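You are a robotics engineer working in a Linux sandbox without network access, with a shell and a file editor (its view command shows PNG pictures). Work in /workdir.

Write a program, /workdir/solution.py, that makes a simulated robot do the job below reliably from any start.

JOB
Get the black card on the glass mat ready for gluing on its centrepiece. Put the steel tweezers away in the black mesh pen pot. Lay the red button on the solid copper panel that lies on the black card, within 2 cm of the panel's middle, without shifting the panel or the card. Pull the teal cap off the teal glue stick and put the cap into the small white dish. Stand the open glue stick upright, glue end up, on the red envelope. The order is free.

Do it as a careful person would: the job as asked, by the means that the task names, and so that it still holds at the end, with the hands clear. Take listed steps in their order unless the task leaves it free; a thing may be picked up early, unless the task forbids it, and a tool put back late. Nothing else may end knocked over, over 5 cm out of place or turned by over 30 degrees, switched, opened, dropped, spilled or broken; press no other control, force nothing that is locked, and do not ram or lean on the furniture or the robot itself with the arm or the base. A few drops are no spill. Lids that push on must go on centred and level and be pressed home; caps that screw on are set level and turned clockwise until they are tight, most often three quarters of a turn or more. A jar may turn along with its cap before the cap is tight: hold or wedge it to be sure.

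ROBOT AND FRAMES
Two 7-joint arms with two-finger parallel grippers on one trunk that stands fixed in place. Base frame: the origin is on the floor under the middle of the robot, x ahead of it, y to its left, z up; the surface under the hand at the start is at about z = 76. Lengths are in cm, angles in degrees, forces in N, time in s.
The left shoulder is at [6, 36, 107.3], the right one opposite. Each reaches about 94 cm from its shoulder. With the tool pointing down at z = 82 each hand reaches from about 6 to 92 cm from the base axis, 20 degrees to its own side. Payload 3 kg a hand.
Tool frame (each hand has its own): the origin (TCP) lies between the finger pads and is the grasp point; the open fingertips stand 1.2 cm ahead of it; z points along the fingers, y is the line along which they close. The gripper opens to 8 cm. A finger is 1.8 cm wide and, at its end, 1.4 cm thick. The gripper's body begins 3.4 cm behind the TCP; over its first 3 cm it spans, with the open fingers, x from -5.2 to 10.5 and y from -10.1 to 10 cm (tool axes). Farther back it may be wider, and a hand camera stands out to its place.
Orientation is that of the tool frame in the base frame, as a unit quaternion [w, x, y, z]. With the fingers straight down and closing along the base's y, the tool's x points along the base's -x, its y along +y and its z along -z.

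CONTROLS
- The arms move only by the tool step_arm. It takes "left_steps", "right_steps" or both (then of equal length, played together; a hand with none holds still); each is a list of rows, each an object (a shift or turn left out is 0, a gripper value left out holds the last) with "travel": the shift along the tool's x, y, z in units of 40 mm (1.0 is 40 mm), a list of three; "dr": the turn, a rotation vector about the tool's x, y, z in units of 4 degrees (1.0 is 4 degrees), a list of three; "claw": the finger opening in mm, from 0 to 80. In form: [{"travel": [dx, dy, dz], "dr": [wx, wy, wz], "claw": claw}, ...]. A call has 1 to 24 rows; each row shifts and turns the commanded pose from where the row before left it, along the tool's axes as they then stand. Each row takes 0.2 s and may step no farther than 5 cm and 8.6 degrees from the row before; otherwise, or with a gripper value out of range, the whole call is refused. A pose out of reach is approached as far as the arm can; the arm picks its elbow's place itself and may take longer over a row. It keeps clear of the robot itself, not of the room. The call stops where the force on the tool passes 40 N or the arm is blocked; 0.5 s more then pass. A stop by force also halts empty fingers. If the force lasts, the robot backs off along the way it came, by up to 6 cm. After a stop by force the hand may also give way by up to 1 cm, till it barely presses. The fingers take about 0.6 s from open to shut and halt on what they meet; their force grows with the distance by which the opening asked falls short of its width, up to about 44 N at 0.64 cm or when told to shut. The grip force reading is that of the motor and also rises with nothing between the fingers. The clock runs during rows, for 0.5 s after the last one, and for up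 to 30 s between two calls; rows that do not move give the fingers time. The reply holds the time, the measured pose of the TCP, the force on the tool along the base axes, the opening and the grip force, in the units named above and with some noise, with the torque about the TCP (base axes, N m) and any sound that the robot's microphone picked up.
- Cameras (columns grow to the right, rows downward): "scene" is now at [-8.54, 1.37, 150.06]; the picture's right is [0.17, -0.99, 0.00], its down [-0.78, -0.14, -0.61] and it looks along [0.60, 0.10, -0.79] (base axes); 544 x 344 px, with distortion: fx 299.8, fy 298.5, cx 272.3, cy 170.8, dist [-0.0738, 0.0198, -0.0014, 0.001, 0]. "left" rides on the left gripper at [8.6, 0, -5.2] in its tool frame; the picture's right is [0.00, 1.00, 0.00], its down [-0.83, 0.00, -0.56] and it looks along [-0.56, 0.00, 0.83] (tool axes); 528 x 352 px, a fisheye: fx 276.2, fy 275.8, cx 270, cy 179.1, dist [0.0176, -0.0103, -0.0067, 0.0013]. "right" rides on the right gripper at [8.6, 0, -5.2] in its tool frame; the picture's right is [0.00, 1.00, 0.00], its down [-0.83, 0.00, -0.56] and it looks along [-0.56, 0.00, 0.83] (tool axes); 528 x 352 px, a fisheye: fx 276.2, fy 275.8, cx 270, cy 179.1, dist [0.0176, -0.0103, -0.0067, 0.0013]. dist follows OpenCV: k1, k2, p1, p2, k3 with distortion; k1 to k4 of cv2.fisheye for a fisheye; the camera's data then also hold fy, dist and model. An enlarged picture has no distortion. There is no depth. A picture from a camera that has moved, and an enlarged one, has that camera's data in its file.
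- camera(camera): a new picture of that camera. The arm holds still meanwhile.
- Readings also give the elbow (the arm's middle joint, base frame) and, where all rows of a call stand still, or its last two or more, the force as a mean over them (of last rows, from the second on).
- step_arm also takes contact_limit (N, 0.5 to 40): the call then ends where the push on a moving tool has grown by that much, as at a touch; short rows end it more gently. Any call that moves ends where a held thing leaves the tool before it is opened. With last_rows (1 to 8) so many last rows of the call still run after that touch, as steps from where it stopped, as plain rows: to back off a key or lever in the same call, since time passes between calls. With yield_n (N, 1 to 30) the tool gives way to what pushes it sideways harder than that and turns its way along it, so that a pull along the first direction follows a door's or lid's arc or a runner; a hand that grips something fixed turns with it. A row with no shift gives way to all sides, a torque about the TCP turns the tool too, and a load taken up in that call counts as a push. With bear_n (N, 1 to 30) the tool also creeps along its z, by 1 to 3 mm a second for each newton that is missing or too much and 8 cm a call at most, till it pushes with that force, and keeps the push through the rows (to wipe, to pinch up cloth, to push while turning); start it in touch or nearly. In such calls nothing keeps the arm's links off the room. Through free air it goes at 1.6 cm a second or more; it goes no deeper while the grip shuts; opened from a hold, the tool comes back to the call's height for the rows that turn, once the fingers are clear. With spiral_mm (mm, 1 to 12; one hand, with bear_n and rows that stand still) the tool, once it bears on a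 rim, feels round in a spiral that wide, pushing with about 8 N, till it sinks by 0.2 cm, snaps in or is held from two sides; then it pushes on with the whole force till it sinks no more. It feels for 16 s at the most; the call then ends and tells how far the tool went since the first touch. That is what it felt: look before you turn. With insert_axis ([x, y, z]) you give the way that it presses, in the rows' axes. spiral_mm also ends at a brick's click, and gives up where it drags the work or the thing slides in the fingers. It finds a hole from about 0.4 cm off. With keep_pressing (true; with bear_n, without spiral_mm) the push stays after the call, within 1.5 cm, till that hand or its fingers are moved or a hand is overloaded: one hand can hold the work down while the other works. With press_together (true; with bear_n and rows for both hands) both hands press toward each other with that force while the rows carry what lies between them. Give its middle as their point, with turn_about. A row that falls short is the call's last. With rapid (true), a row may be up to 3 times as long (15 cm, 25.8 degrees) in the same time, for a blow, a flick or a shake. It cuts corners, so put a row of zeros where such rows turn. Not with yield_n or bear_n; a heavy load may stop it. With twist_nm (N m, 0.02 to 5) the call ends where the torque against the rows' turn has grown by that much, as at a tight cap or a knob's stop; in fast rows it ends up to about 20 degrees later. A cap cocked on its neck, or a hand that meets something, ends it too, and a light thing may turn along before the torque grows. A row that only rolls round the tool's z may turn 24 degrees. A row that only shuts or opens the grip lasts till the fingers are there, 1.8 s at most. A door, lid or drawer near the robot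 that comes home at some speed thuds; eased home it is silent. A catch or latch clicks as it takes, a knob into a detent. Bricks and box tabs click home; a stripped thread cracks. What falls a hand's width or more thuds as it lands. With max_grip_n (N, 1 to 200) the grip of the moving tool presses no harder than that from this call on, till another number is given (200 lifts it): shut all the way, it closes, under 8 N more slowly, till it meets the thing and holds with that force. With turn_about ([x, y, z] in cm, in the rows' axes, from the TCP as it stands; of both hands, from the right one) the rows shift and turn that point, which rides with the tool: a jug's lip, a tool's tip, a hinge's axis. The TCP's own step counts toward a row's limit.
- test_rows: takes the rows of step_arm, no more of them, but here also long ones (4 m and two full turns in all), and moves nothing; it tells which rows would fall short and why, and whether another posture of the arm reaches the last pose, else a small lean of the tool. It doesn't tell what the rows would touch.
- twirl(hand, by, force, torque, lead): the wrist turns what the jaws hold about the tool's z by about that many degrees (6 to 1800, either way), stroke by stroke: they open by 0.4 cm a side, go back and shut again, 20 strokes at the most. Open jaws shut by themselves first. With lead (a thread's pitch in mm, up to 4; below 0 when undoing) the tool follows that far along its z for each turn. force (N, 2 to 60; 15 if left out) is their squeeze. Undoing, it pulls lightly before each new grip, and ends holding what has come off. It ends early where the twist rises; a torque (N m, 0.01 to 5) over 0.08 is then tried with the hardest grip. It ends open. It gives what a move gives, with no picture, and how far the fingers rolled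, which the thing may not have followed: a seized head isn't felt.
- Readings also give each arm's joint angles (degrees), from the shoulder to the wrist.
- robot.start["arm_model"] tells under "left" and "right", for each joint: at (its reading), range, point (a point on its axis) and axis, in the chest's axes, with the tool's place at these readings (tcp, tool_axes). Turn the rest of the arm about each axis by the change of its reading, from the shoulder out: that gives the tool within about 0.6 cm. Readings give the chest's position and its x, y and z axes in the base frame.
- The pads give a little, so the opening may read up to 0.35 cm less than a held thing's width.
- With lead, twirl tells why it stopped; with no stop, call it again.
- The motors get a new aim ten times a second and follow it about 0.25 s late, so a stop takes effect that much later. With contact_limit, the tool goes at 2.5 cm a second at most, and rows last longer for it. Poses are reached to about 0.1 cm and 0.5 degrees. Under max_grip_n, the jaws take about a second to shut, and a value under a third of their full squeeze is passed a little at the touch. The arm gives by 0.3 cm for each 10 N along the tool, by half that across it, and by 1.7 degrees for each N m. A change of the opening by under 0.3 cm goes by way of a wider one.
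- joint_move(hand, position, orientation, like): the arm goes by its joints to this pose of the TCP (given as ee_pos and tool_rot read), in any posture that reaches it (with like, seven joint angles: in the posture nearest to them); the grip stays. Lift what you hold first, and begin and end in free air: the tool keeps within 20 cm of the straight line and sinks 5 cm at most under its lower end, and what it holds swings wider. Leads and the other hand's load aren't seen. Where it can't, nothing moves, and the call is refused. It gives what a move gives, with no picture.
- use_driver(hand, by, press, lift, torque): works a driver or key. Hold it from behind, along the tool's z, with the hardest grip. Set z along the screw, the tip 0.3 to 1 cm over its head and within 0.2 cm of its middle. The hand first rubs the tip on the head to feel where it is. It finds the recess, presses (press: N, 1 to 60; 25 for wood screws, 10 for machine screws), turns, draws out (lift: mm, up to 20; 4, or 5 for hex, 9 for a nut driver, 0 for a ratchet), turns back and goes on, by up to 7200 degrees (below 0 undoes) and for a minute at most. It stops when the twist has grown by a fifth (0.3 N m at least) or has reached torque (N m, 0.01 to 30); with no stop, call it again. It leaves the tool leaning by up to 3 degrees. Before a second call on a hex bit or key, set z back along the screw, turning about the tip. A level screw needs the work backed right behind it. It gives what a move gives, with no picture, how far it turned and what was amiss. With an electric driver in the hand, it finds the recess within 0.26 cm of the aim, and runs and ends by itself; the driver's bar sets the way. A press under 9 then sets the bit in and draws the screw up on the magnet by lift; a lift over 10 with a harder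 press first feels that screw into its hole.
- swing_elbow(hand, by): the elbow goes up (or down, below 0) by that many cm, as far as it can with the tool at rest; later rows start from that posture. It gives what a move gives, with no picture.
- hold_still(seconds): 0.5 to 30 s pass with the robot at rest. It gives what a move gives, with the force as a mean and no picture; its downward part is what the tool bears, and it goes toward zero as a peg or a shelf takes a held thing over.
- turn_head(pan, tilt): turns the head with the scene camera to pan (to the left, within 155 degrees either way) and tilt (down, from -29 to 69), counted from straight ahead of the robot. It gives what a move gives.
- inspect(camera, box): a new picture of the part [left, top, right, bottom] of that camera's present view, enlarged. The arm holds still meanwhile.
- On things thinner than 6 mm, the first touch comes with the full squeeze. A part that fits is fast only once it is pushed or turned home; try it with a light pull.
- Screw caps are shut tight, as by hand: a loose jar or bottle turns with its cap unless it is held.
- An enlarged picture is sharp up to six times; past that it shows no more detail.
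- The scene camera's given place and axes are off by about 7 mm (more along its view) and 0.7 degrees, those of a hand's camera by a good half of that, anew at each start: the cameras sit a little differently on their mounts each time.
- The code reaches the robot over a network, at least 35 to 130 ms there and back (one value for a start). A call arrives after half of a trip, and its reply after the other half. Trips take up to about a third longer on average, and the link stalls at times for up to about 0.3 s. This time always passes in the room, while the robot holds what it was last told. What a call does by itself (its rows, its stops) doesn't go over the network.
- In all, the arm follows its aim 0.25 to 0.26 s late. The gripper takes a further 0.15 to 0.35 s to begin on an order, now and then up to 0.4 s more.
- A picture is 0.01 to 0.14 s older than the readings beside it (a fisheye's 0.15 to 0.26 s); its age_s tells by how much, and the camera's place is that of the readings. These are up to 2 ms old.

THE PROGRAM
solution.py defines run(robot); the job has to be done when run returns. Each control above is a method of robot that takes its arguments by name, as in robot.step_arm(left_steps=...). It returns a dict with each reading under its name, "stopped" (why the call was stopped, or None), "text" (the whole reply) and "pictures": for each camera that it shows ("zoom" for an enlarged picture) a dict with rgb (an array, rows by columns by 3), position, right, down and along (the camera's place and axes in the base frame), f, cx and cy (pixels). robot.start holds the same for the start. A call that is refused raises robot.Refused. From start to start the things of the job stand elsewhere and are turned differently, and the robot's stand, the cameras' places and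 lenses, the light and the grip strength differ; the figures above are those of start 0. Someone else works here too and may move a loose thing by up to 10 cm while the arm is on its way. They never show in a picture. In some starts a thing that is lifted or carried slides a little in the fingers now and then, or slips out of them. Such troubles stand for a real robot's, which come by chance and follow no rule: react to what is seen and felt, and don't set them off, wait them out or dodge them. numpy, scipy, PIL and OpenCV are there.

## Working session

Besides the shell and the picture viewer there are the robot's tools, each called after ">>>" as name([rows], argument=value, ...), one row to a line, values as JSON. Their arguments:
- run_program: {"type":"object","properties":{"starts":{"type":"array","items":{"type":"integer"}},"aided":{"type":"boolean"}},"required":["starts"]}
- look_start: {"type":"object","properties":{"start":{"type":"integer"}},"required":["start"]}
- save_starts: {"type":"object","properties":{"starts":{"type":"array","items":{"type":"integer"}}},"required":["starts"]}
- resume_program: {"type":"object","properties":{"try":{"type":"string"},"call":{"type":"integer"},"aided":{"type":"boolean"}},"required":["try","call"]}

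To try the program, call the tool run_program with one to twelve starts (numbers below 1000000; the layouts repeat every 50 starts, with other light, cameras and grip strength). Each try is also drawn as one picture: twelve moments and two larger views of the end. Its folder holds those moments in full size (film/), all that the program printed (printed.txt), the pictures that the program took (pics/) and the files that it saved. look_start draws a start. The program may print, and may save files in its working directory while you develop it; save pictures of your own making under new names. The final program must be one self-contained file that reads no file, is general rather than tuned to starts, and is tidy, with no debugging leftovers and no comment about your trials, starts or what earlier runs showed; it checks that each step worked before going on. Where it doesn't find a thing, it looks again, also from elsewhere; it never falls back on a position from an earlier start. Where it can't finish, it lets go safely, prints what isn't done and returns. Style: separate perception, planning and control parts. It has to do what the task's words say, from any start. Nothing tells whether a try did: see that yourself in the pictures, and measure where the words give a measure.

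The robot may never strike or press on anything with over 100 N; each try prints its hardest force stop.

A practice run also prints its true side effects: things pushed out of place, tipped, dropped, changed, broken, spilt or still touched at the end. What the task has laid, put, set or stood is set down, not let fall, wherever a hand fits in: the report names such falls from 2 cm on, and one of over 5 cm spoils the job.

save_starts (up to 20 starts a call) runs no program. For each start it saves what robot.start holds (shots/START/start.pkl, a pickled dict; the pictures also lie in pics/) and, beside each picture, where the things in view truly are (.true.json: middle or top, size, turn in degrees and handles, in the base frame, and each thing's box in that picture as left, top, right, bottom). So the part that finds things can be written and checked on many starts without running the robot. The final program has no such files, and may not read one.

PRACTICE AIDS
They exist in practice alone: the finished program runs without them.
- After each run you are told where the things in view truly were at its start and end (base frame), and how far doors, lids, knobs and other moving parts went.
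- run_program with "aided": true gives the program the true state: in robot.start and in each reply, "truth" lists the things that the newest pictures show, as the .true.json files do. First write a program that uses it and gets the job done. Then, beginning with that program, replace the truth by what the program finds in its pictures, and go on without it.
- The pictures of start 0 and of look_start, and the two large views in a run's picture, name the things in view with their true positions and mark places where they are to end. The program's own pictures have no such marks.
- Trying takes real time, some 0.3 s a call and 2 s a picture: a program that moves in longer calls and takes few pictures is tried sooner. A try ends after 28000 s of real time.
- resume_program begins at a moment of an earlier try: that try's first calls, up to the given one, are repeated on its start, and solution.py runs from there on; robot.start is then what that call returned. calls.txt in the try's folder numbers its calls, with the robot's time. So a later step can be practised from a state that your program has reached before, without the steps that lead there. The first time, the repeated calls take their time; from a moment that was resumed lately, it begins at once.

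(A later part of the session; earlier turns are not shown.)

```bash
cd /workdir; cat src/b4_calibration.py src/b5_eyes.py; grep -n "locate" runs/023_start114/calls.log | head -40
```

```text
# ---- Calibration ----------------------------------------------------------------------

def hit_level(pose, bearings, level):
    """Where rays of a camera meet a level plane; rays that do not point down end far away."""
    rays = bearings @ pose[:3, :3].T
    return pose[:3, 3] + rays * ((level - pose[2, 3]) / np.minimum(rays[..., 2], -0.01))[..., None]


def balance_colours(views, camera):
    """Sets the camera's gains so that the desk's wood has its known colour."""
    grid, wood = level_grid(WORK_AREA, 1.0, DESK), []
    for view in (view for view in views if view.camera is camera):
        pixels = view.project(grid)
        rgb = view.sample(view.rgb, pixels)[view.sample(view.open, pixels) > 0.99]
        hue, saturation = hue_and_saturation(rgb)
        wood.extend(rgb[(hue > 22) & (hue < 55) & (saturation > 0.24) & (saturation < 0.6)])
    if wood:
        colour = np.median(wood / np.sum(wood, 1, keepdims=True), 0)
        camera.gains = WOOD / colour


def desk_map(view, grid):
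    """The fine detail of the view as seen from straight above, and where that is valid."""
    pixels = view.project(grid)
    grey = np.log(view.sample(view.rgb, pixels).mean(2) + 15)
    valid = (view.sample(view.open, pixels) > 0.99) & (view.distance(grid) < 1.8 * (view.eye[2] - DESK))
    return cv2.GaussianBlur(grey, (0, 0), 0.9) - cv2.GaussianBlur(grey, (0, 0), 4), valid.astype(np.uint8)


def matches(first, second, parts, reach):
    """Marks that two desk maps both show, some from each part: (row, column, shift from one map to the other)."""
    half = 9
    both = cv2.erode(first[1] & second[1], np.ones((2 * half + 1,) * 2), borderValue=0)
    both[:half + reach], both[-half - reach:], both[:, :half + reach], both[:, -half - reach:] = 0, 0, 0, 0
    for part in parts:
        corners = cv2.goodFeaturesToTrack(first[0], 90, 0.002, 12, mask=both & part, blockSize=9)
        for column, row in ([] if corners is None else corners[:, 0].astype(int)):
            patch = first[0][row - half:row + half + 1, column - half:column + half + 1]
            window = second[0][row - half - reach:row + half + reach + 1, column - half - reach:column + half + reach + 1]
            likeness = cv2.matchTemplate(window, patch, cv2.TM_CCOEFF_NORMED)
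            _, best, _, (u, v) = cv2.minMaxLoc(likeness)
            rivals = cv2.circle(likeness.copy(), (u, v), 3, -1, -1)
            if best > 0.6 and rivals.max() < best - 0.08 and 0 < u < 2 * reach and 0 < v < 2 * reach:
                peak = [(low - high) / (2 * (low + high - 2 * best))
                        for low, high in (likeness[v, [u - 1, u + 1]], likeness[[v - 1, v + 1], u])]
                yield row, column, (u - reach + peak[0], v - reach + peak[1], 0)


def align_mounts(views, cameras, level):
    """Refines the cameras' mounts so that the views agree on the marks of desk and mat."""
    spacing = 0.14
    grid = level_grid(WORK_AREA, spacing, (DESK + MAT) / 2)
    levels = level(grid)
    parts = [(levels == height).astype(np.uint8) for height in (DESK, MAT)]
    numbers = np.zeros(6 * len(cameras))
    for reach in (14, 5):
        maps = {view: desk_map(view, grid) for view in views}
        sightings = []
        for a, b in itertools.combinations(views, 2):
            marks = list(matches(maps[a], maps[b], parts, reach))
            if len(marks) > 3:
                rows, columns, shifts = (np.array(column) for column in zip(*marks))
                in_a, in_b = grid[rows, columns], grid[rows, columns] + spacing * shifts
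                sightings.append((a, a.bearings(a.project(in_a)), b, b.bearings(b.project(in_b)), levels[rows, columns]))

        def misfits(numbers):
            mounts = dict(zip(cameras, as_pose(numbers.reshape(-1, 6))))
            gaps = [hit_level(a.given @ mounts[a.camera], in_a, heights) - hit_level(b.given @ mounts[b.camera], in_b, heights)
                    for a, in_a, b, in_b, heights in sightings]
            return np.concatenate([gap[:, :2].ravel() for gap in gaps] + [0.1 * numbers])

        for scale in (0.4, 0.08):
            numbers = least_squares(misfits, numbers, loss='cauchy', f_scale=scale).x
        for camera, mount in zip(cameras, as_pose(numbers.reshape(-1, 6))):
            camera.mount = mount


# ---- Finding the things ---------------------------------------------------------------

BALL = unit([d for d in itertools.product((-1, 0, 1), repeat=3) if any(d)])


def ball_bodies(balls):
    return list(balls[:, None, :3] + balls[:, None, 3:] * BALL)


def hand_bodies(pose, gap):
    """The fingers with their links, and the front of the hand in slices, as convex bodies."""
    boxes = [((-2.1, y, -6.5), (2.1, y + 1.5, -3.5)) for y in np.arange(-10.5, 10, 1.5)] + finger_boxes(gap)
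    boxes += [((-0.9, side * (gap / 2 + 1.6), -3.5), (0.9, side * (gap / 2 + 3.6), -2.0)) for side in (-1, 1)]
    return [carry(pose, np.array(list(itertools.product(*zip(low, high))))) for low, high in boxes]


def shape_of(thing, held=False):
    shape = SHAPES[thing.name if thing.name != 'stick' else 'capped stick' if thing.capped else 'open stick']
    return lying(shape) if thing.name in ('stick', 'cap') and not (thing.upright or held) else shape


def forms_of(name):
    """The ways in which a thing may be found: standing or lying, with or without its cap."""
    poses = [np.eye(4), turn(Y, 90)] if name in ('stick', 'cap') else [np.eye(4)]
    return [Thing(name, pose, capped) for pose in poses for capped in (False, True)[:1 + (name == 'stick')]]


def resting(pose, shape, level):
    """The pose nearest to this one in which the shape rests at a level."""
    swing = pose[:3, :3] @ shape.rest[:3, :3].T
    yaw = np.degrees(np.arctan2(swing[1, 0] - swing[0, 1], swing[0, 0] + swing[1, 1]))
    rested = turn(Z, yaw if len(shape.yaws) > 1 else 0) @ shape.rest
    rested[:3, 3] = pose[0, 3], pose[1, 3], level + shape.rest[2, 3]
    return rested


def bodies_of(thing):
    """The convex bodies that a thing hides."""
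    pens = [(np.array(ends)[:, None] + (PEN_RADIUS + 0.2) * BALL).reshape(-1, 3) for ends in thing.pens]
    return [carry(thing.pose, shape_of(thing).hull)] + pens


def find_pens(views, pot, before):
    """(foot, top) of each pen in the pot. They lean as they did before unless the views tell otherwise."""
    poses = shift(pot.at) @ PEN_POSES
    lines = carry(poses, rod(0 * Z, PEN_LENGTH * Z, 6))
    red, yellow = (colour_likeness(views, patches, poses) for patches in PEN_PATCHES)
    if before is not None:
        same = np.array(before.pens) + pot.at - before.at
        near = [np.abs(lines[:, [0, -1]] - pen).max((1, 2)) < 0.7 for pen in same]
        if all(likeness.max() < 0.6 or colour_likeness(views, patches[:1], poses[close]).max() > 0.55
               for likeness, patches, close in zip((red, yellow), PEN_PATCHES, near)):
            return [tuple(pen) for pen in same]
    reds, yellows = np.argsort(-red)[:150], np.argsort(-yellow)[:150]
    gaps = np.linalg.norm(lines[reds, None] - lines[yellows], axis=-1).min(-1)
    together = red[reds, None] + yellow[yellows] - (gaps < 1.7 * PEN_RADIUS)
    i, j = np.unravel_index(together.argmax(), together.shape)
    return [tuple(lines[best, [0, -1]]) for best in (reds[i], yellows[j])]


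def tell_ends_apart(views, cap, before):
    """The lying cap with its z toward its closed end. That end is lighter toward its top, the hollow one darker."""
    axis, evidence = cap.pose[:3, 2], 0.0
    if before is not None and level_distance(before.at, cap.at) < 1.5:
        evidence = before.evidence * (before.pose[:3, 2] @ axis)
    across = rod(-0.4 * np.cross(axis, Z), 0.4 * np.cross(axis, Z), 7)
    for view, way in itertools.product(views, (1, -1)):
        end = cap.at + way * axis * CAP_LENGTH / 2
        facing = way * axis @ unit(view.eye - end)
        pixels = view.project(np.array([end + across + 0.25 * Z, end + across - 0.55 * Z]))
        if facing > 0.33 and view.sample(view.open, pixels).min() > 0.5:
            upper, lower = np.median(view.sample(view.rgb, pixels).mean(-1), 1) + 1
            evidence += way * facing ** 2 * view.trust(cap.at) * np.clip(np.log(upper / lower) + 0.06, -0.3, 0.3)
    return replace(cap, pose=cap.pose @ turn(X, 180 * (evidence < 0)), evidence=abs(evidence))


class Eyes:
    """Takes pictures with the hands' cameras and finds the things in them."""

    NEAR = 14.0   # how far a close look searches around the place where a thing was
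    SIGHT = 22.0  # beyond this, a close look sees a thing at too flat an angle to tell its place

    def __init__(self, robot, arms):
        self.robot, self.arms = robot, arms
        self.cameras = {arm: Camera() for arm in arms}
        self.mat = None

    def take(self, arm):
        """A view without the robot itself in it."""
        time.sleep(0.3)  # a picture is older than the readings beside it
        view = View(self.robot.camera(camera=arm.side)['pictures'][arm.side], self.cameras[arm])
        bodies = hand_bodies(arm.pose, arm.gap)
        for other in self.arms:
            if other is not arm:
                bodies += hand_bodies(other.pose, other.gap) + ball_bodies(other.model.all_balls(other.posture))
        return view.without(bodies)

    def loads(self):
        return [body for arm in self.arms if arm.load for body in bodies_of(arm.held())]

    def level(self, points, dish=None):
        """The height of the desk, the mat or the dish's floor under points."""
        local = (points - self.mat[:3, 3]) @ self.mat[:3, :2]
        levels = np.where((np.abs(local) < np.divide(MAT_SIZE, 2)).all(-1), MAT, DESK)
        if dish is not None:
            levels = np.where(level_distance(points, dish.at) < DISH_RADIUS - 0.5, dish.at[2] + DISH_FLOOR, levels)
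        return levels

    def area(self, around=None):
        """The free part of the desk, or what of it lies near a point."""
        x, y, _ = self.mat[:3, 3]
        low, high = np.array([x - DESK_EDGE + 0.3, y - 50]), np.array([x + 22, y + 40])
        if around is not None:
            low, high = np.maximum(low, around[:2] - self.NEAR), np.minimum(high, around[:2] + self.NEAR)
        return low[0], high[0], low[1], high[1]

    def calibrate(self, views):
        """Learns the cameras' colours and mounts and the mat's place, once. Returns whether these are known."""
        if self.mat is None:
            for camera in self.cameras.values():
                balance_colours(views, camera)
            mat, likeness = locate(views, SHAPES['mat'], WORK_AREA, lambda points: MAT)
            if likeness < SHAPES['mat'].enough:
                return False
            self.mat = mat
            align_mounts(views, list(self.cameras.values()), self.level)
            self.mat = refine(views, SHAPES['mat'], mat, mat, level_motions(SHAPES['mat']), 0.8)[0]
        return True

    def best_fit(self, views, forms, area, things, wariness=0.0):
        """The thing in whichever of its forms fits best, if any fits well enough. things: what is believed."""
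        before, fits = things.get(forms[0].name), []
        dish = things.get('dish') if forms[0].name in ('cap', 'button') else None
        for form in forms:
            shape = shape_of(form)
            alike = before is not None and (before.capped, before.upright) == (form.capped, form.upright)
            expected = resting(before.pose, shape, self.level(before.at, dish)) if alike else None
            pose, likeness = locate(views, shape, area, lambda points: self.level(points, dish), expected)
            if likeness > shape.enough + wariness:
                fits.append((likeness - shape.enough, replace(form, pose=pose)))
        return max(fits, key=lambda fit: fit[0])[1] if fits else None

    def find(self, views, forms, area, believed, found, wariness=0.0):
        """One thing, or None. believed: the things as they were; found: those that these views have shown."""
        name = forms[0].name
        before, things = believed.get(name), {**believed, **found}
        if name == 'tweezers' and before is not None and not before.upright and 'pot' in believed and 'pot' in things:
            # The mesh hides tweezers that were stood in the pot: they are there unless they lie elsewhere.
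            fallen = self.best_fit(views, forms_of(name), area, things)
            return fallen or replace(before, pose=shift(things['pot'].at - believed['pot'].at) @ before.pose)
        thing = self.best_fit(views, forms, area, things, wariness)
        if thing is not None and name == 'pot':
            thing.pens = find_pens(views, thing, before)
        if thing is not None and name == 'cap' and not thing.upright:
            thing = tell_ends_apart(views, thing, before)
        return thing

    def survey(self, views, believed, held, guess=False):
        """All the things that the views show, the tall ones first since they hide others.

        With guess, a poorer fit will do; a close look has to bear it out before the thing is touched.
        """
        views, found = [view.without(self.loads()) for view in views], {'mat': Thing('mat', self.mat)}
        for name in ('pot', 'stick', 'dish', 'cap', 'envelope', 'panel', 'button', 'tweezers'):
            if name in held or name == 'cap' and 'stick' in found and found['stick'].capped:
                continue
            thing = self.find(views, forms_of(name), self.area(), believed, found, -0.08 * guess)
            if thing is not None:
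                found[name] = thing
                if name in ('pot', 'stick', 'cap'):
                    views = [view.without(bodies_of(thing)) for view in views]
        return found

    def close_look(self, arm, name, believed):
        """The named thing, if a new picture shows it near its place, and the tall things that have been moved."""
        view, found = self.take(arm).without(self.loads()), {}
        for other in ('pot', 'stick', name):
            if other in believed:
                before = believed[other]
                thing = self.find([view], [before], self.area(before.at), believed, found)
                if thing is not None and (other == name or level_distance(thing.at, before.at) > 2.0
                                          and level_distance(thing.at, view.eye) < self.SIGHT):
                    found[other] = thing
                view = view.without(bodies_of(found.get(other, before)))
            if other == name:
                break
        return found

    def look_at_load(self, holder, taker):
        """The stick or the tweezers as they really lie in the holder's fingers: they may have slid lengthwise."""
        views, held = [self.take(holder), self.take(taker)], holder.held()
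        lengthwise = np.r_[Z if held.name == 'stick' else X, 0, 0, 0][None]
        shape = replace(shape_of(held, held=True), least_seen=0.3, crispness=0.6)
        pose, _ = refine(views, shape, held.pose, held.pose, lengthwise, 0.4, stiffness=0.03)
        if held.name == 'stick' and apart(pose, held.pose)[0] < 0.75:
            return holder.load  # the height of the grip is known better than the pictures tell it
        return replace(held, pose=inverse(holder.pose) @ pose)
22:     locate grey 35.9 18 [78.56  9.12 76.5 ] 0.63 / 0.45
23:     locate black 7.4 1 [48.21  9.62 76.  ] 0.68 / 0.50
24:     locate teal 5.2 1 [ 56.66 -19.58  76.  ] 0.38 / 0.48
25:     locate teal 5.0 1 [ 55.01 -17.98  76.  ] 0.72 / 0.48
26:     locate teal 5.2 30 [91.91 -8.52 77.75] 0.38 / 0.55
27:     locate teal 5.0 30 [ 91.55 -46.76  77.25] 0.55 / 0.55
28:     locate white 5.6 1 [ 73.21 -16.48  76.5 ] 0.82 / 0.58
29:     locate red 9.9 18 [39.64 22.02 76.  ] 0.90 / 0.62
30:     locate copper 7.0 18 [68.66  9.47 76.6 ] 0.88 / 0.60
31:     locate scarlet 1.1 1 [53.01 17.02 76.  ] 0.89 / 0.62
32:     locate steel 7.0 60 [ 86.63 -12.29  76.78] 0.47 / 0.60
55:     locate black 7.4 1 [48.26  9.62 76.  ] 0.77 / 0.50
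56:     locate teal 5.2 1 [ 54.21 -18.98  76.  ] 0.33 / 0.48
57:     locate teal 5.0 1 [ 54.96 -18.08  76.  ] 0.80 / 0.48
58:     locate teal 5.2 30 [94.78 -5.9  77.75] 0.37 / 0.55
59:     locate teal 5.0 30 [ 91.31 -46.71  77.25] 0.59 / 0.55
60:     locate white 5.6 1 [ 73.26 -16.48  76.5 ] 0.92 / 0.58
61:     locate red 9.9 18 [39.6  21.91 76.  ] 0.98 / 0.62
62:     locate copper 7.0 18 [68.66  9.47 76.6 ] 0.94 / 0.60
63:     locate scarlet 1.1 1 [53.06 16.97 76.  ] 0.94 / 0.62
64:     locate steel 7.0 60 [ 86.66 -12.42  76.78] 0.55 / 0.60
65:     locate black 7.4 1 [48.26  9.62 76.  ] 0.77 / 0.50
66:     locate teal 5.2 1 [ 54.21 -18.98  76.  ] 0.33 / 0.48
67:     locate teal 5.0 1 [ 54.96 -18.08  76.  ] 0.80 / 0.48
68:     locate teal 5.2 30 [94.78 -5.9  77.75] 0.37 / 0.55
69:     locate teal 5.0 30 [ 91.31 -46.71  77.25] 0.59 / 0.55
70:     locate white 5.6 1 [ 73.26 -16.48  76.5 ] 0.92 / 0.58
71:     locate red 9.9 18 [39.6  21.91 76.  ] 0.98 / 0.62
72:     locate copper 7.0 18 [68.66  9.47 76.6 ] 0.94 / 0.60
73:     locate scarlet 1.1 1 [53.06 16.97 76.  ] 0.94 / 0.62
74:     locate steel 7.0 60 [ 86.66 -12.42  76.78] 0.55 / 0.60
80:     locate black 7.4 1 [48.46  9.92 76.  ] 0.77 / 0.50
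81:     locate teal 5.0 1 [ 55.06 -15.18  76.  ] 0.39 / 0.48
82:     locate scarlet 1.1 1 [53.11 17.12 76.  ] 0.99 / 0.62
85:     locate black 7.4 1 [48.61  9.97 76.  ] 0.65 / 0.50
86:     locate teal 5.0 1 None 0.00 / 0.48
87:     locate scarlet 1.1 1 [53.21 17.22 76.  ] 1.01 / 0.62
94:     locate black 7.4 1 [48.61  9.82 76.  ] 0.67 / 0.50
95:     locate teal 5.0 1 [ 54.26 -19.53  76.  ] 0.10 / 0.48
96:     locate copper 7.0 18 [68.66  9.77 76.6 ] 0.84 / 0.60
```

```bash
cd /workdir; sed -n 1,60p runs/023_start114/calls.log | cut -c1-170; cat runs/023_start114/printed.txt | cut -c1-200| head -60; cat dev/t8.py; ls runs/023_start114
```

```text
1 t=1.9 step_arm work>survey>tour>move left [54.64, 21.18, 98.97] gap 8.02 F [-0.1, 0.4, 0.0] J [11, -1, 6, 132, 0, 48, 17]  
2 t=3.6 step_arm work>survey>tour>move right [61.45, -29.5, 98.91] gap 8.02 F [0.5, -0.3, -0.8] J [5, 7, 2, 122, 0, 51, 7]  
3 t=5.4 joint_move swing>travel><genexpr>>swing right [35.94, -54.03, 99.96] gap 8.02 F [0.2, -0.2, 0.6] J [-24, -30, -8, 160, -5, 50, -27]  
4 t=6.5 joint_move swing>travel><genexpr>>swing left [53.0, 22.02, 99.02] gap 8.02 F [-0.2, -0.3, -0.7] J [11, -4, 6, 136, 0, 48, 16]  
5 t=6.5 camera work>survey>tour>take
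6 t=8.6 joint_move swing>travel><genexpr>>swing left [36.01, 21.96, 98.96] gap 8.02 F [0.7, 0.6, -0.6] J [15, -34, 11, 163, 8, 50, 19]  
7 t=8.6 camera work>survey>tour>take
8 t=11.9 joint_move swing>travel><genexpr>>swing left [40.89, 21.58, 99.43] gap 8.02 F [0.2, 0.2, -0.8] J [16, -24, 7, 156, 4, 48, -71]  
9 t=14.8 joint_move swing>travel><genexpr>>swing left [45.98, 22.01, 99.01] gap 8.02 F [-0.4, 0.1, 0.5] J [14, -15, 5, 148, 2, 47, -162]  
10 t=14.8 camera work>survey>tour>take
11 t=19.2 joint_move swing>travel><genexpr>>swing left [35.91, 54.0, 100.03] gap 8.02 F [-0.9, -0.2, 1.1] J [-24, -30, -7, 160, -5, 50, -27]  
12 t=21.0 joint_move swing>travel><genexpr>>swing right [60.35, -39.91, 99.5] gap 8.02 F [0.1, 1.2, 0.3] J [-6, 5, 2, 124, -5, 51, 0]  
13 t=22.9 joint_move swing>travel><genexpr>>swing right [70.94, -7.97, 98.98] gap 8.02 F [1.1, 0.3, -0.2] J [17, 33, 8, 84, -5, 64, 26]  
14 t=22.9 camera work>survey>tour>take
15 t=25.3 joint_move swing>travel><genexpr>>swing right [53.0, -8.03, 98.96] gap 8.02 F [0.5, 0.1, -0.1] J [19, 5, 12, 125, -1, 50, 32]  
16 t=25.3 camera work>survey>tour>take
17 t=27.2 joint_move swing>travel><genexpr>>swing right [35.98, -7.99, 99.01] gap 8.02 F [0.8, -1.1, -0.4] J [26, -18, 17, 150, 7, 47, 38]  
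18 t=27.2 camera work>survey>tour>take
19 t=30.6 joint_move swing>travel><genexpr>>swing right [40.81, -7.58, 99.27] gap 8.02 F [-0.2, 0.4, -0.4] J [28, -11, 12, 143, 3, 48, -54]  
20 t=33.6 joint_move swing>travel><genexpr>>swing right [46.03, -8.01, 99.01] gap 8.02 F [0.1, -1.1, 1.0] J [27, -4, 8, 136, 1, 48, -146]  
21 t=33.6 camera work>survey>tour>take
     locate grey 35.9 18 [78.56  9.12 76.5 ] 0.63 / 0.45
     locate black 7.4 1 [48.21  9.62 76.  ] 0.68 / 0.50
     locate teal 5.2 1 [ 56.66 -19.58  76.  ] 0.38 / 0.48
     locate teal 5.0 1 [ 55.01 -17.98  76.  ] 0.72 / 0.48
     locate teal 5.2 30 [91.91 -8.52 77.75] 0.38 / 0.55
     locate teal 5.0 30 [ 91.55 -46.76  77.25] 0.55 / 0.55
     locate white 5.6 1 [ 73.21 -16.48  76.5 ] 0.82 / 0.58
     locate red 9.9 18 [39.64 22.02 76.  ] 0.90 / 0.62
     locate copper 7.0 18 [68.66  9.47 76.6 ] 0.88 / 0.60
     locate scarlet 1.1 1 [53.01 17.02 76.  ] 0.89 / 0.62
     locate steel 7.0 60 [ 86.63 -12.29  76.78] 0.47 / 0.60
22 t=67.5 joint_move swing>travel><genexpr>>swing right [35.96, -54.03, 99.99] gap 8.02 F [0.5, -1.0, 0.4] J [-25, -30, -6, 160, -4, 50, -28]  
23 t=69.6 joint_move swing>travel><genexpr>>swing left [40.96, 27.97, 96.95] gap 8.02 F [-0.1, 0.1, -0.4] J [10, -24, 4, 160, 2, 44, -79]  
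24 t=69.6 camera work>survey>tour>take
25 t=72.0 joint_move swing>travel><genexpr>>swing left [63.98, 28.05, 96.94] gap 8.02 F [-0.7, -0.6, -0.3] J [3, 13, 5, 117, -1, 50, -81]  
26 t=72.0 camera work>survey>tour>take
27 t=75.2 joint_move swing>travel><genexpr>>swing left [57.95, 22.02, 96.99] gap 8.02 F [-0.7, 0.4, 0.6] J [5, 6, 10, 128, -1, 47, -164]  
28 t=75.2 camera work>survey>tour>take
29 t=79.6 joint_move swing>travel><genexpr>>swing left [61.07, 24.83, 96.98] gap 8.02 F [0.5, -0.1, -1.3] J [6, 9, 6, 122, -1, 48, -33]  
30 t=83.4 joint_move swing>travel><genexpr>>swing left [64.03, 27.98, 96.99] gap 8.02 F [1.0, -0.2, -0.2] J [7, 13, 1, 117, 0, 50, 98]  
31 t=83.4 camera work>survey>tour>take
32 t=85.9 joint_move swing>travel><genexpr>>swing left [40.96, 28.02, 96.97] gap 8.02 F [0.4, -0.4, -0.3] J [4, -25, 9, 160, 5, 44, 99]  
33 t=85.9 camera work>survey>tour>take
34 t=90.1 joint_move swing>travel><genexpr>>swing left [36.03, 54.01, 99.96] gap 8.02 F [0.8, -0.6, -0.2] J [-24, -30, -8, 160, -5, 50, -27]  
35 t=92.2 joint_move swing>travel><genexpr>>swing right [40.95, -13.95, 97.01] gap 8.02 F [-0.8, 0.2, -0.5] J [18, -15, 14, 151, 5, 44, -61]  
36 t=92.2 camera work>survey>tour>take
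37 t=94.7 joint_move swing>travel><genexpr>>swing right [63.99, -13.99, 97.0] gap 8.02 F [-0.5, 0.3, 0.3] J [12, 19, 9, 109, -3, 52, -67]  
38 t=94.7 camera work>survey>tour>take
39 t=97.8 joint_move swing>travel><genexpr>>swing right [57.99, -7.98, 97.02] gap 8.02 F [0.3, 0.1, 0.1] J [15, 14, 14, 116, -4, 50, -149]  
40 t=97.8 camera work>survey>tour>take
41 t=102.1 joint_move swing>travel><genexpr>>swing right [61.09, -10.83, 96.93] gap 8.02 F [-0.2, 0.0, 0.8] J [19, 16, 6, 113, -2, 51, -20]  
42 t=106.0 joint_move swing>travel><genexpr>>swing right [64.01, -14.0, 96.97] gap 8.02 F [-0.7, 0.0, -0.1] J [21, 19, -1, 109, 0, 53, 111]  
43 t=106.0 camera work>survey>tour>take
     locate black 7.4 1 [48.26  9.62 76.  ] 0.77 / 0.50
     locate teal 5.2 1 [ 54.21 -18.98  76.  ] 0.33 / 0.48
     locate teal 5.0 1 [ 54.96 -18.08  76.  ] 0.80 / 0.48
     locate teal 5.2 30 [94.78 -5.9  77.75] 0.37 / 0.55
     locate teal 5.0 30 [ 91.31 -46.71  77.25] 0.59 / 0.55
     locate white 5.6 1 [ 73.26 -16.48  76.5 ] 0.92 / 0.58
[54] holding the button
[64] set the button down
[78] holding the tweezers
[106] set the tweezers down
[116] holding the stick
[129] pulled the cap off
[138] set the stick down
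[149] set the cap down
[172] done: the button on the middle of the copper panel
[172] done: the tweezers in the pen pot
[172] done: the open glue stick upright on the envelope
[172] done: the cap in the dish
cpu 182.0
from pv import *
# t8.py run callnumber... : shows the shots
d=load(sys.argv[1]); ns=[int(a) for a in sys.argv[2:]]
ims=[]
for sh in d['shots']:
    if sh['n'] in ns:
        ims.append(sh['pic']['rgb'][...,::-1].copy())
        print(sh['n'],{k:(t['centre'],t.get('tilt'),t.get('size')) for k,t in sh['truth'].items() if k in('small dish','glue stick cap')})
montage(ims,3,'view/a.png',1.0)
calls.log
calls.txt
film
film.png
pics
printed.txt
shots.pkl
solution.py
```

```bash
cd /workdir; cat src/c2_grips.py
```

```text
# ---- Where to put the hand: candidate reaches for each step of the job ----------------

CAP_GRIP_PITCH, CAP_GRIP_HEIGHT = 45.0, 8.5
BODY_GRIP_PITCH, BODY_GRIP_HEIGHT = 20.0, 4.5
HANDLE_GRIP = 5.0  # from the tweezers' middle
PULL = 3.4
YAWS = range(0, 360, 15)
HOVER = {'button': 3.0, 'tweezers': 12.0, 'stick': 8.0, 'cap': 11.0}  # how high a thing is carried
OPENING = {'button': 4.2, 'tweezers': 3.4, 'stick': 5.0, 'cap': 4.6}
RELEASE = {'button': 1.8, 'tweezers': 1.0, 'stick': 1.8, 'cap': 1.0}  # by how much the fingers open to let go
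WIDTH = {'button': (1.6, 2.4), 'tweezers': (0.45, 1.5), 'stick': (2.0, 2.8), 'cap': (2.0, 3.6)}


def lookouts(sign, wider):
    """Tool poses from which the hand on that side sees the desk; the wider ones look from elsewhere."""
    middle = 7 + 15 * sign
    places = [(71, middle, 0), (53, middle, 0), (36, middle, 0), (46, middle, 180)]
    if wider:
        places = [(41, middle + 6 * sign, -90 * sign), (64, middle + 6 * sign, -90 * sign), (58, middle, 180),
                  (64, middle + 6 * sign, 90 * sign), (41, middle + 6 * sign, 90 * sign)]
    return [shift((x, y, TRAVEL_HEIGHT - 2 * wider)) @ turn(Z, yaw) @ POINTING_DOWN for x, y, yaw in places]


def side_grip(pitch, height):
    """A grip on the stick in its own frame, from -x, with the camera toward the glue end."""
    return frame(height * Z, np.cos(np.radians(pitch)) * X - np.sin(np.radians(pitch)) * Z, Z)


def flat_grip(spot, yaw, lean, roll=0.0):
    """Fingertips on a surface at spot. With lean > 0 the hand leans over toward its camera."""
    pose = turn(Z, yaw) @ POINTING_DOWN @ turn(Y, -lean) @ turn(X, roll)
    toe = np.array([np.clip(lean / 30, -0.62, 0.62), 0, FINGERTIP])
    lowest_corner = np.array([0.9 * np.sign(lean), 0, FINGERTIP])
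    pose[:3, 3] = spot - pose[:3, :3] @ toe
    pose[2, 3] = spot[2] - pose[2, :3] @ lowest_corner
    return pose


def from_above(grip, cost):
    return Reach([backed(grip, 14.0), backed(grip, 3.5), grip], cost)


def bearing(direction):
    return np.degrees(np.arctan2(direction[1], direction[0]))


def button_grips(button):
    """The more the hand leans, the less of the thin button its fingers get."""
    return [from_above(flat_grip(button.at, yaw, lean), abs(lean) / 15 + (lean / 12) ** 2)
            for yaw in YAWS for lean in (0, 6, 12, 18, 24, 30, -6, -12, -20, -30, -42)]


def tweezers_grips(tweezers):
    along, under = tweezers.pose[:3, 0], tweezers.at - Z * TWEEZERS_HEIGHT / 2
    return [from_above(flat_grip(under + along * offset, bearing(along) + about, lean, roll),
                       abs(lean) / 20 + abs(offset) / 3 + abs(roll) / 3 + about / 90)
            for about in (0, 180) for lean in (0, 8, 14, 20, 26, 31, -10, -20, -30)
            for offset in (0, -1.2) for roll in (0, -5, 5)]


def standing_grips(thing):
    """On the upright cap from above, on the capped stick by its cap, on the open stick by its body."""
    if thing.name == 'cap':
        return [from_above(shift(thing.at + 0.7 * Z) @ turn(Z, yaw) @ POINTING_DOWN @ turn(Y, lean), abs(lean - 25) / 30)
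                for yaw in YAWS for lean in (0, 25, 45)]
    grip = side_grip(CAP_GRIP_PITCH, CAP_GRIP_HEIGHT) if thing.capped else side_grip(BODY_GRIP_PITCH + 4, BODY_GRIP_HEIGHT)
    return [Reach([lifted(backed(pose, 7), 4), backed(pose, 4.2), pose])
            for yaw in YAWS for pose in [shift(thing.at) @ turn(Z, yaw) @ grip]]


def lying_grips(thing):
    """On the lying stick or cap. A grip in which it cannot be stood up only serves to lay it somewhere better."""
    axis, reaches = thing.pose[:3, 2], []
    places = [(along, 0.5) for along in (BODY_GRIP_HEIGHT, 5.3, 3.7, 2.3, 1.0, 7.5)]
    if thing.name == 'cap':
        places = [(along, over) for over in (0.5, 1.05) for along in (0.45, 0.1)]
    for (rank, (along, over)), way, lean in itertools.product(enumerate(places), (1, -1), (30, 22, 0, -22, -45)):
        grip = frame(thing.at + along * axis + over * Z, -Z, way * axis) @ turn(Y, -lean)
        stands = can_stand(replace(thing, pose=inverse(grip) @ thing.pose))
        reaches.append(from_above(grip, 0.4 * rank + abs(lean - 22) / 40 + 6 * (not stands)))
    if thing.name == 'cap':
        reaches += [from_above(frame(thing.at + 0.5 * Z, -Z, way * np.cross(axis, Z)) @ turn(Y, -lean), 8.0)
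                    for way in (1, -1) for lean in (22, 0, -22)]
    return reaches


def toes(opening):
    """The outer corners of the fingertips in the tool frame."""
    return np.array([(x, side * (opening / 2 + 1.4), FINGERTIP) for x in (-0.9, 0.9) for side in (-1, 1)])


def over_ledge(grip, opening, thing, mat):
    """How far the open fingertips would stand out over the desk's edge, or onto the mat from beside it."""
    corners = carry(grip, toes(opening))
    within = (np.divide(MAT_SIZE, 2) - np.abs(carry(inverse(mat.pose), np.vstack([thing.at, corners]))[:, :2])).min(1)
    onto_mat = within[1:].max() + 0.5 if within[0] < 0 else 0.0
    return max(0.0, onto_mat, mat.at[0] - DESK_EDGE - corners[:, 0].min()) * (corners[:, 2].min() < MAT + 0.5)


def grips_on(thing, opening, mat):
    """Ways to pick a thing up, as reaches through a far look, a near look and the grip."""
    make = {'button': button_grips, 'tweezers': tweezers_grips}.get(thing.name, standing_grips if thing.upright else lying_grips)
    return [replace(reach, cost=reach.cost + 3 * over_ledge(reach.poses[-1], opening, thing, mat)) for reach in make(thing)]


def can_stand(load):
    """Whether a held thing can be put right side up in the grip that the hand has on it."""
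    hand = inverse(load.pose)
    if load.name == 'stick':
        return hand[2, 2] < -0.25 and hand[2, 0] > 0 and hand[2, 3] > 3.5
    return load.name != 'cap' or hand[2, 2] < -0.45


def rests(load, lying_too):
    """How a held thing may be set down, as (its pose over a spot at the origin, cost).

    The cap may be let go a little tilted, since it rights itself; the tweezers, with their points on the desk.
    """
    if load.name == 'button':
        return [(np.eye(4), 0.0)]
    if load.name == 'tweezers':
        points = shift(TWEEZERS_LENGTH / 2 * X)
        return [(shift(Z * TWEEZERS_HEIGHT / 2) @ inverse(points) @ turn(Y, -slope) @ points @ turn(X, roll), slope / 3)
                for slope in (0, 22, 33) for roll in (0, 180)]
    outward = inverse(load.pose)[:3, 2] * [-1, -1, 0] + 1e-6 * X  # from the thing's axis toward the hand
    turns = []
    if can_stand(load):
        turns += [(turn(unit(np.cross(outward, Z)), tilt), tilt / 5) for tilt in ((0, 8, 16) if load.name == 'cap' else (0,))]
    if lying_too:
        turns += [(inverse(frame((0, 0, 0), outward, Z)), 5.0)]
    below, options = CAP_LENGTH / 2 * (load.name == 'cap'), []
    for rest, cost in turns:
        height = below * abs(rest[2, 2]) + CAP_RADIUS * np.hypot(rest[2, 0], rest[2, 1])
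        middle = carry(rest, load.balls()[:, :3]).mean(0) * [1, 1, 0]
        options.append((shift(height * Z - middle) @ rest, cost))
    return options


def set_downs(load, spots, lying_too=False):
    """Ways to set the held thing on one of the spots, given as (point on the surface, cost)."""
    reaches = []
    for (spot, cost), (rest, rest_cost), yaw in itertools.product(spots, rests(load, lying_too), YAWS):
        tool = shift(spot) @ turn(Z, yaw) @ rest @ inverse(load.pose)
        look = lifted(tool, HOVER[load.name])
        if load.name == 'stick' and rest[2, 2] > 0.8:
            look = shift(-7 * unit(tool[:3, 2] * [1, 1, 0])) @ look
        reaches.append(Reach([look, lifted(tool, 2.0), tool], cost + rest_cost))
    return reaches


def spots_on(place):
    """Where to set a thing down on the panel, the dish or the envelope, as (point, cost)."""
    if place.name != 'envelope':
        return [(place.at + Z * DISH_FLOOR * (place.name == 'dish'), 0.0)]
    return [(carry(place.pose, np.array([[u, v, 0]]))[0], np.hypot(u, v) / 4)
            for u, v in itertools.product((0, -2.5, 2.5, -4.5, 4.5), (0, -2.2, 2.2))]


def free_spots(things):
    """Bare places on the near part of the desk, as (point, cost)."""
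    x, y, _ = things['mat'].at
    spots = np.array([[x - DESK_EDGE + inward, y + across, DESK] for inward in (12, 16, 20) for across in range(-32, 33, 4)])
    free = np.full(len(spots), 12.0)
    for thing in things.values():
        radius = {'envelope': 8, 'dish': 8, 'pot': 8}.get(thing.name, 4)
        free = np.minimum(free, level_distance(spots, thing.at) - radius)
    costs = (12 - free) / 4 + np.abs(spots[:, 1]) / 30
    return [(spots[i], costs[i]) for i in np.argsort(costs)[:8]]


def ways_aside(load, things, rooms):
    """Ways to set the load on a bare place. A round thing is laid so that an arm in one of the rooms can stand it up."""
    reaches = set_downs(load, free_spots(things), lying_too=True)
    laid = {i: replace(load, pose=reach.poses[-1] @ load.pose) for i, reach in enumerate(reaches)}
    regrips = [replace(min(lying_grips(thing), key=lambda grip: grip.cost), tag=i) for i, thing in laid.items() if not thing.upright]
    costs = {i: 10.0 * (not thing.upright) for i, thing in laid.items()}
    for regrip in (regrip for room in rooms for regrip in rate(regrips, room)):
        costs[regrip.tag] = min(costs[regrip.tag], regrip.cost)
    return [replace(reach, cost=reach.cost + costs[i]) for i, reach in enumerate(reaches)]


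def ways_into_pot(load, pot):
    """Ways to lower the tweezers point first onto the pot's floor, well clear of pens and wall, the fingers over the rim."""
    spots = np.array([pot.at + radius * heading(angle) for radius in (0.6, 1.3, 1.9, 2.4) for angle in YAWS])
    lines = spots[:, None] + Z * np.arange(0.5, 13.5, 0.5)[:, None]
    free = POT_FOOT_RADIUS - 0.1 - level_distance(spots, pot.at)
    for foot, top in pot.pens:
        free = np.minimum(free, distance_to_rod(lines, foot, top).min(1) - PEN_RADIUS)
    chosen = []
    for i in np.argsort(-free):
        if len(chosen) < 4 and all(level_distance(spots[i], spots[j]) > 1.5 for j in chosen):
            chosen.append(i)
    reaches = []
    for i, yaw in itertools.product(chosen, YAWS):
        hanging = frame(spots[i] + Z * (POT_FLOOR + TWEEZERS_LENGTH / 2), heading(yaw), Z)
        tool = hanging @ inverse(load.pose)
        tool = lifted(tool, max(0.0, pot.at[2] + POT_HEIGHT + 0.6 - carry(tool, toes(3.0))[:, 2].min()))
        reaches.append(Reach([lifted(tool, 14.0), lifted(tool, 1.6), tool], 5 * (free.max() - free[i])))
    return reaches


def ways_to_place(load, place):
    return ways_into_pot(load, place) if place.name == 'pot' else set_downs(load, spots_on(place))


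def hands_clearance(a, b):
    """Distance between two hands' bodies at these poses."""
    points = carry(inverse(a) @ b, HAND_POINTS)
    return min(np.linalg.norm(np.maximum(0, np.maximum(low - points, points - high)), axis=1).min() for low, high in HAND_BOXES)


def last_grip(name):
    """The grip, in the thing's frame, in which the stick or the tweezers go to their place."""
    return side_grip(BODY_GRIP_PITCH, BODY_GRIP_HEIGHT) if name == 'stick' else frame(HANDLE_GRIP * X, -X, Z)


def second_grips(load):
    """For the other hand: (grip in the held thing's frame, cost), clear of the hand that holds it."""
    holder = inverse(load.pose)
    if load.name == 'stick':
        facing = bearing(holder[:3, 2]) + 180
        return [(turn(Z, facing) @ last_grip('stick'), 0.0)]
    grips = [(last_grip('tweezers') @ turn(Z, roll) @ turn(Y, pitch), abs(pitch) / 10 + roll / 600)
             for roll in (0, 180) for pitch in (0, -15, 15)]
    clear = [(grip, cost) for grip, cost in grips if min(hands_clearance(holder, backed(grip, back)) for back in (0, 2, 4, 6)) > 1.0]
    return sorted(clear, key=lambda option: option[1])[:2]


def meetings(load, toward, things):
    """Ways for two hands to meet on a held thing: (holder's reach, other hand's reach).

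    toward is the side (+1 left, -1 right) from which the other hand comes. The holder's
    reach is the way by which it will leave, backward.
    """
    holder = inverse(load.pose)
    goal = things['envelope' if load.name == 'stick' else 'pot'].at
    grips, pairs = second_grips(load), []
    for x, y, rise, yaw in itertools.product((36, 44, 52), (-10, 0, 10, 20), (3, 9, 15), (0, -25, 25, -50, 50)):
        spot = np.array([x, y, MAT + rise])
        if level_distance(spot, things['panel'].at) < 13:
            continue
        cost = rise / 12 + abs(yaw) / 100 + level_distance(spot, goal) / 60
        if load.name == 'stick':
            facing = bearing(holder[:3, 2])
            places = [shift(spot) @ turn(Z, 90 * toward + yaw - facing)]
        else:
            places = [shift(spot + 6 * Z) @ turn(Z, 90 * toward + yaw) @ turn(Y, -slope) for slope in (30, 50)]
        for place, (grip, grip_cost) in itertools.product(places, grips):
            first, second = place @ holder, place @ grip
            leave = lifted(first, PULL) if load.name == 'stick' else backed(first, 3.0)
            pairs.append((Reach([backed(leave, 6), leave, first], cost, len(pairs)),
                          Reach([backed(second, 7), backed(second, 3.5), second], cost + grip_cost, len(pairs))))
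    return pairs
```

```bash
cd /workdir; dev/py dev/t8.py 023_start114 14 16 43 2>&1 | tail -3; cat dev/pv.py; ls dev
```

```text
14 {'small dish': ([73.2, -16.4, 77.7], 0, [11.0, 11.0, 2.4]), 'glue stick cap': ([55.0, -18.0, 84.1], 0, [2.5, 2.5, 3.3])}
16 {'small dish': ([73.2, -16.4, 77.7], 0, [11.0, 11.0, 2.4]), 'glue stick cap': ([55.0, -18.0, 84.1], 0, [2.5, 2.5, 3.3])}
43 {'small dish': ([73.2, -16.4, 77.7], 0, [11.0, 11.0, 2.4]), 'glue stick cap': ([55.0, -18.0, 84.1], 0, [2.5, 2.5, 3.3])}
# offline harness for perception
import sys,glob,time,pickle,os
sys.path.insert(0,'/workdir/dev')
from shots import load; from montage import montage
for f in ['src/a_common.py']+sorted(glob.glob('/workdir/src/b*.py'))+['src/c_planning.py','src/c2_grips.py','src/d_control.py']:
    exec(compile(open(os.path.join('/workdir',f)).read(),f,'exec'),globals())
exec(open('/workdir/dev/truth_eyes.py').read().split('class Eyes')[0])
time.sleep=lambda s:None
def runs(pat='0*'):
    return [os.path.basename(os.path.dirname(p)) for p in sorted(glob.glob(f'/workdir/runs/{pat}/shots.pkl')) if int(os.path.basename(os.path.dirname(p))[:3])>=9]
class StubArm:
    def __init__(s,side,d): s.side=side; s.model=ArmModel(d['arm_model'][side],np.array(d['shots'][0]['state']['chest position']))
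    def at(s,sh):
        st=sh['state']; s.pose=read_pose(st,s.side); s.gap=st[s.side+'_finger_gap']; s.posture=np.array(st[s.side+'_joint angles'],float)
        l=sh['loads'].get(s.side); s.load=Thing(l[0],l[1].copy(),l[2]) if l else None
    def held(s): return replace(s.load,pose=s.pose@s.load.pose)
class Replay:
    def __init__(s,run,cache=True):
        s.run=run; s.d=load(run); s.shots=s.d['shots']; s.arms={k:StubArm(k,s.d) for k in ('left','right')}; s.eyes=Eyes(s,list(s.arms.values())); s.queue=[]
        s.first=[i for i,_ in itertools.takewhile(lambda p: p[1]['stack'][-3]=='survey',enumerate(s.shots))]
        s.last=[i for i,_ in itertools.takewhile(lambda p: p[1]['stack'][-3]=='survey',reversed(list(enumerate(s.shots))))][::-1]
        p=f'runs/{run}/cal.pkl'
        if cache and os.path.exists(p):
            c,s.eyes.mat=pickle.load(open(p,'rb'))
            for k,(m,g) in c.items(): s.eyes.cameras[s.arms[k]].mount=m; s.eyes.cameras[s.arms[k]].gains=g
        else:
            s.eyes.calibrate([s.view(i) for i in s.first]); pickle.dump(({a.side:(c.mount,c.gains) for a,c in s.eyes.cameras.items()},s.eyes.mat),open(p,'wb'))
    def camera(s,camera): sh=s.queue.pop(0); assert sh['side']==camera; return sh
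    def goto(s,*idx):
        s.queue=[s.shots[i] for i in idx]
        for a in s.arms.values(): a.at(s.queue[0])
        return s.arms[s.queue[0]['side']]
    def view(s,i): return s.eyes.take(s.goto(i))
    def truth(s,idx):
        T={}
        for i in idx: T.update(s.shots[i]['truth'])
        return T
def rgb8(v): return np.clip(v.rgb*(0.5+0.5*v.open[...,None]),0,255).astype(np.uint8)[...,::-1].copy()
def draw(im,v,shape,pose,col=(0,255,0)):
    for p in v.project(carry(pose,outline(shape,pose,v)[0])):
        if np.abs(p).max()<2000: cv2.circle(im,(int(p[0]*8),int(p[1]*8)),6,col,-1,cv2.LINE_AA,3)
    return im

LOG=[]; _loc=locate
def locate(views,shape,*a):
    r=_loc(views,shape,*a); LOG.append((shape,)+tuple(r)); return r
b1_old.py
base.py
cache.py
collect.py
drops.py
e1.py
e2.py
e3.py
e4.py
ed.py
fake.py
fk.sh
grid.py
kin0.py
kin0b.py
montage.py
pv.py
py
shots.py
spy.py
t1.py
t10.py
t11.py
t12.py
t13.py
t14.py
t15.py
t16.py
t17.py
t18.py
t19.py
t2.py
t20.py
t21.py
t22.py
t23.py
t24.py
t25.py
t26.py
t27.py
t28.py
t3.py
t30.py
t31.py
t32.py
t33.py
t34.py
t35.py
t36.py
t37.py
t38.py
t39.py
t4.py
t40.py
t41.py
t5.py
t6.py
t7.py
t8.py
t9.py
t_plan.py
truth_eyes.py
```

View /workdir/view/a.png

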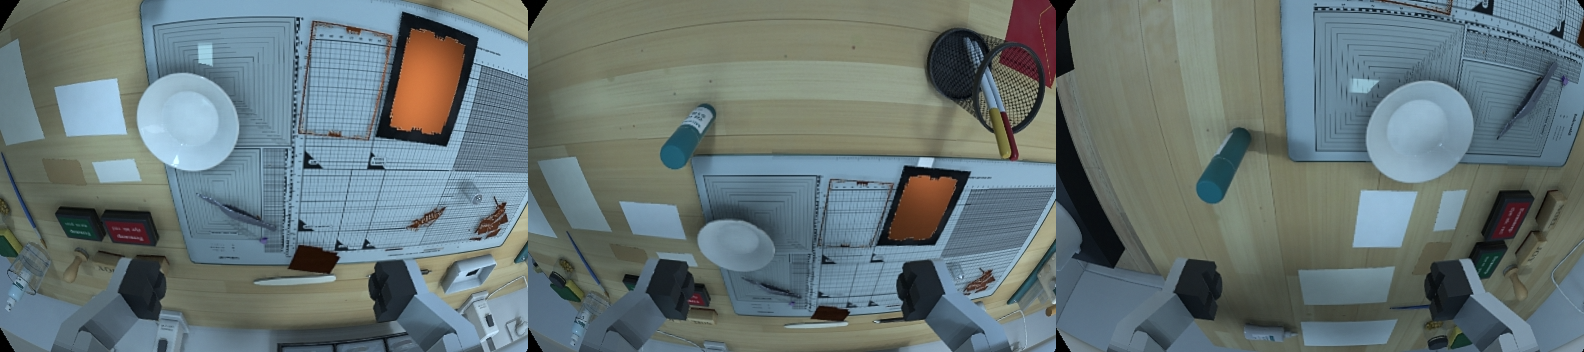

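```bash
cd /workdir; for r in runs/01[5-9]* runs/02*; do echo -n "$(basename $r): "; grep "locate steel" $r/calls.log | head -4 | awk '{printf "%s ", $(NF-2)}'; grep "locate steel" $r/calls.log | head -1 | grep -o "\[.*\]" ; done 2>/dev/null | grep "\[" 
```

```text
015_start15: 0.66 [ 71.63 -12.37  76.78]
015_start16: 0.67 [71.63 -7.27 76.78]
015_start17: 0.64 [ 86.77 -12.08  76.78]
015_start19: 0.68 [71.83 -6.96 76.78]
016_start15: 0.66 0.81 0.81 0.66 [ 71.82 -12.11  76.78]
016_start16: 0.67 0.76 0.81 0.80 [71.73 -7.22 76.78]
016_start17: 0.64 0.74 0.85 0.83 [ 86.67 -12.38  76.78]
017_start56: 0.70 0.79 0.80 0.00 [76.66 -7.15 76.78]
017_start57: 0.66 0.80 0.78 0.00 [ 71.68 -17.26  76.78]
017_start58: 0.69 0.85 0.84 0.00 [ 71.71 -17.25  76.78]
017_start59: 0.66 0.79 0.78 0.00 [71.71 -7.18 76.78]
017_start60: 0.64 0.84 0.82 0.00 [ 86.69 -12.24  76.78]
017_start61: 0.68 0.82 0.82 0.00 [71.74 -7.13 76.78]
017_start63: 0.70 0.82 0.80 0.00 [71.83 -7.13 76.78]
017_start64: 0.64 0.86 0.85 [ 86.66 -12.51  76.78]
017_start68: 0.68 0.83 0.82 0.00 [71.8  -7.13 76.78]
017_start69: 0.69 0.80 0.65 0.80 [71.65 -7.14 76.78]
018_start64: 0.64 0.73 0.87 0.74 [ 86.82 -12.22  76.78]
018_start70: 0.72 0.82 0.70 0.85 [71.67 -2.2  76.78]
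018_start72: 0.72 0.82 0.82 0.00 [71.63 -2.31 76.78]
018_start73: 0.67 0.79 0.78 0.00 [71.73 -7.08 76.78]
018_start74: 0.68 0.78 0.81 0.00 [71.65 -2.13 76.78]
018_start75: 0.66 0.81 0.79 0.00 [ 71.59 -17.38  76.78]
018_start76: 0.68 0.82 0.80 0.00 [76.76 -7.12 76.78]
018_start77: 0.67 0.80 0.83 0.00 [ 71.79 -17.12  76.78]
018_start78: 0.73 0.83 0.70 0.83 [71.49 -2.19 76.78]
018_start79: 0.65 0.79 0.81 0.00 [71.77 -7.13 76.78]
019_start5: 020_start0: 021_start64: 022_start16: 023_start100: 0.69 0.81 0.81 0.00 [76.57 -2.35 76.78]
023_start104: 0.69 0.82 0.69 0.81 [ 76.82 -12.12  76.78]
023_start112: 0.67 0.80 0.78 0.00 [ 71.73 -12.17  76.78]
023_start114: 0.47 0.55 0.55 0.87 [ 86.63 -12.29  76.78]
023_start162: 0.66 0.81 0.78 0.00 [ 71.78 -12.1   76.78]
```

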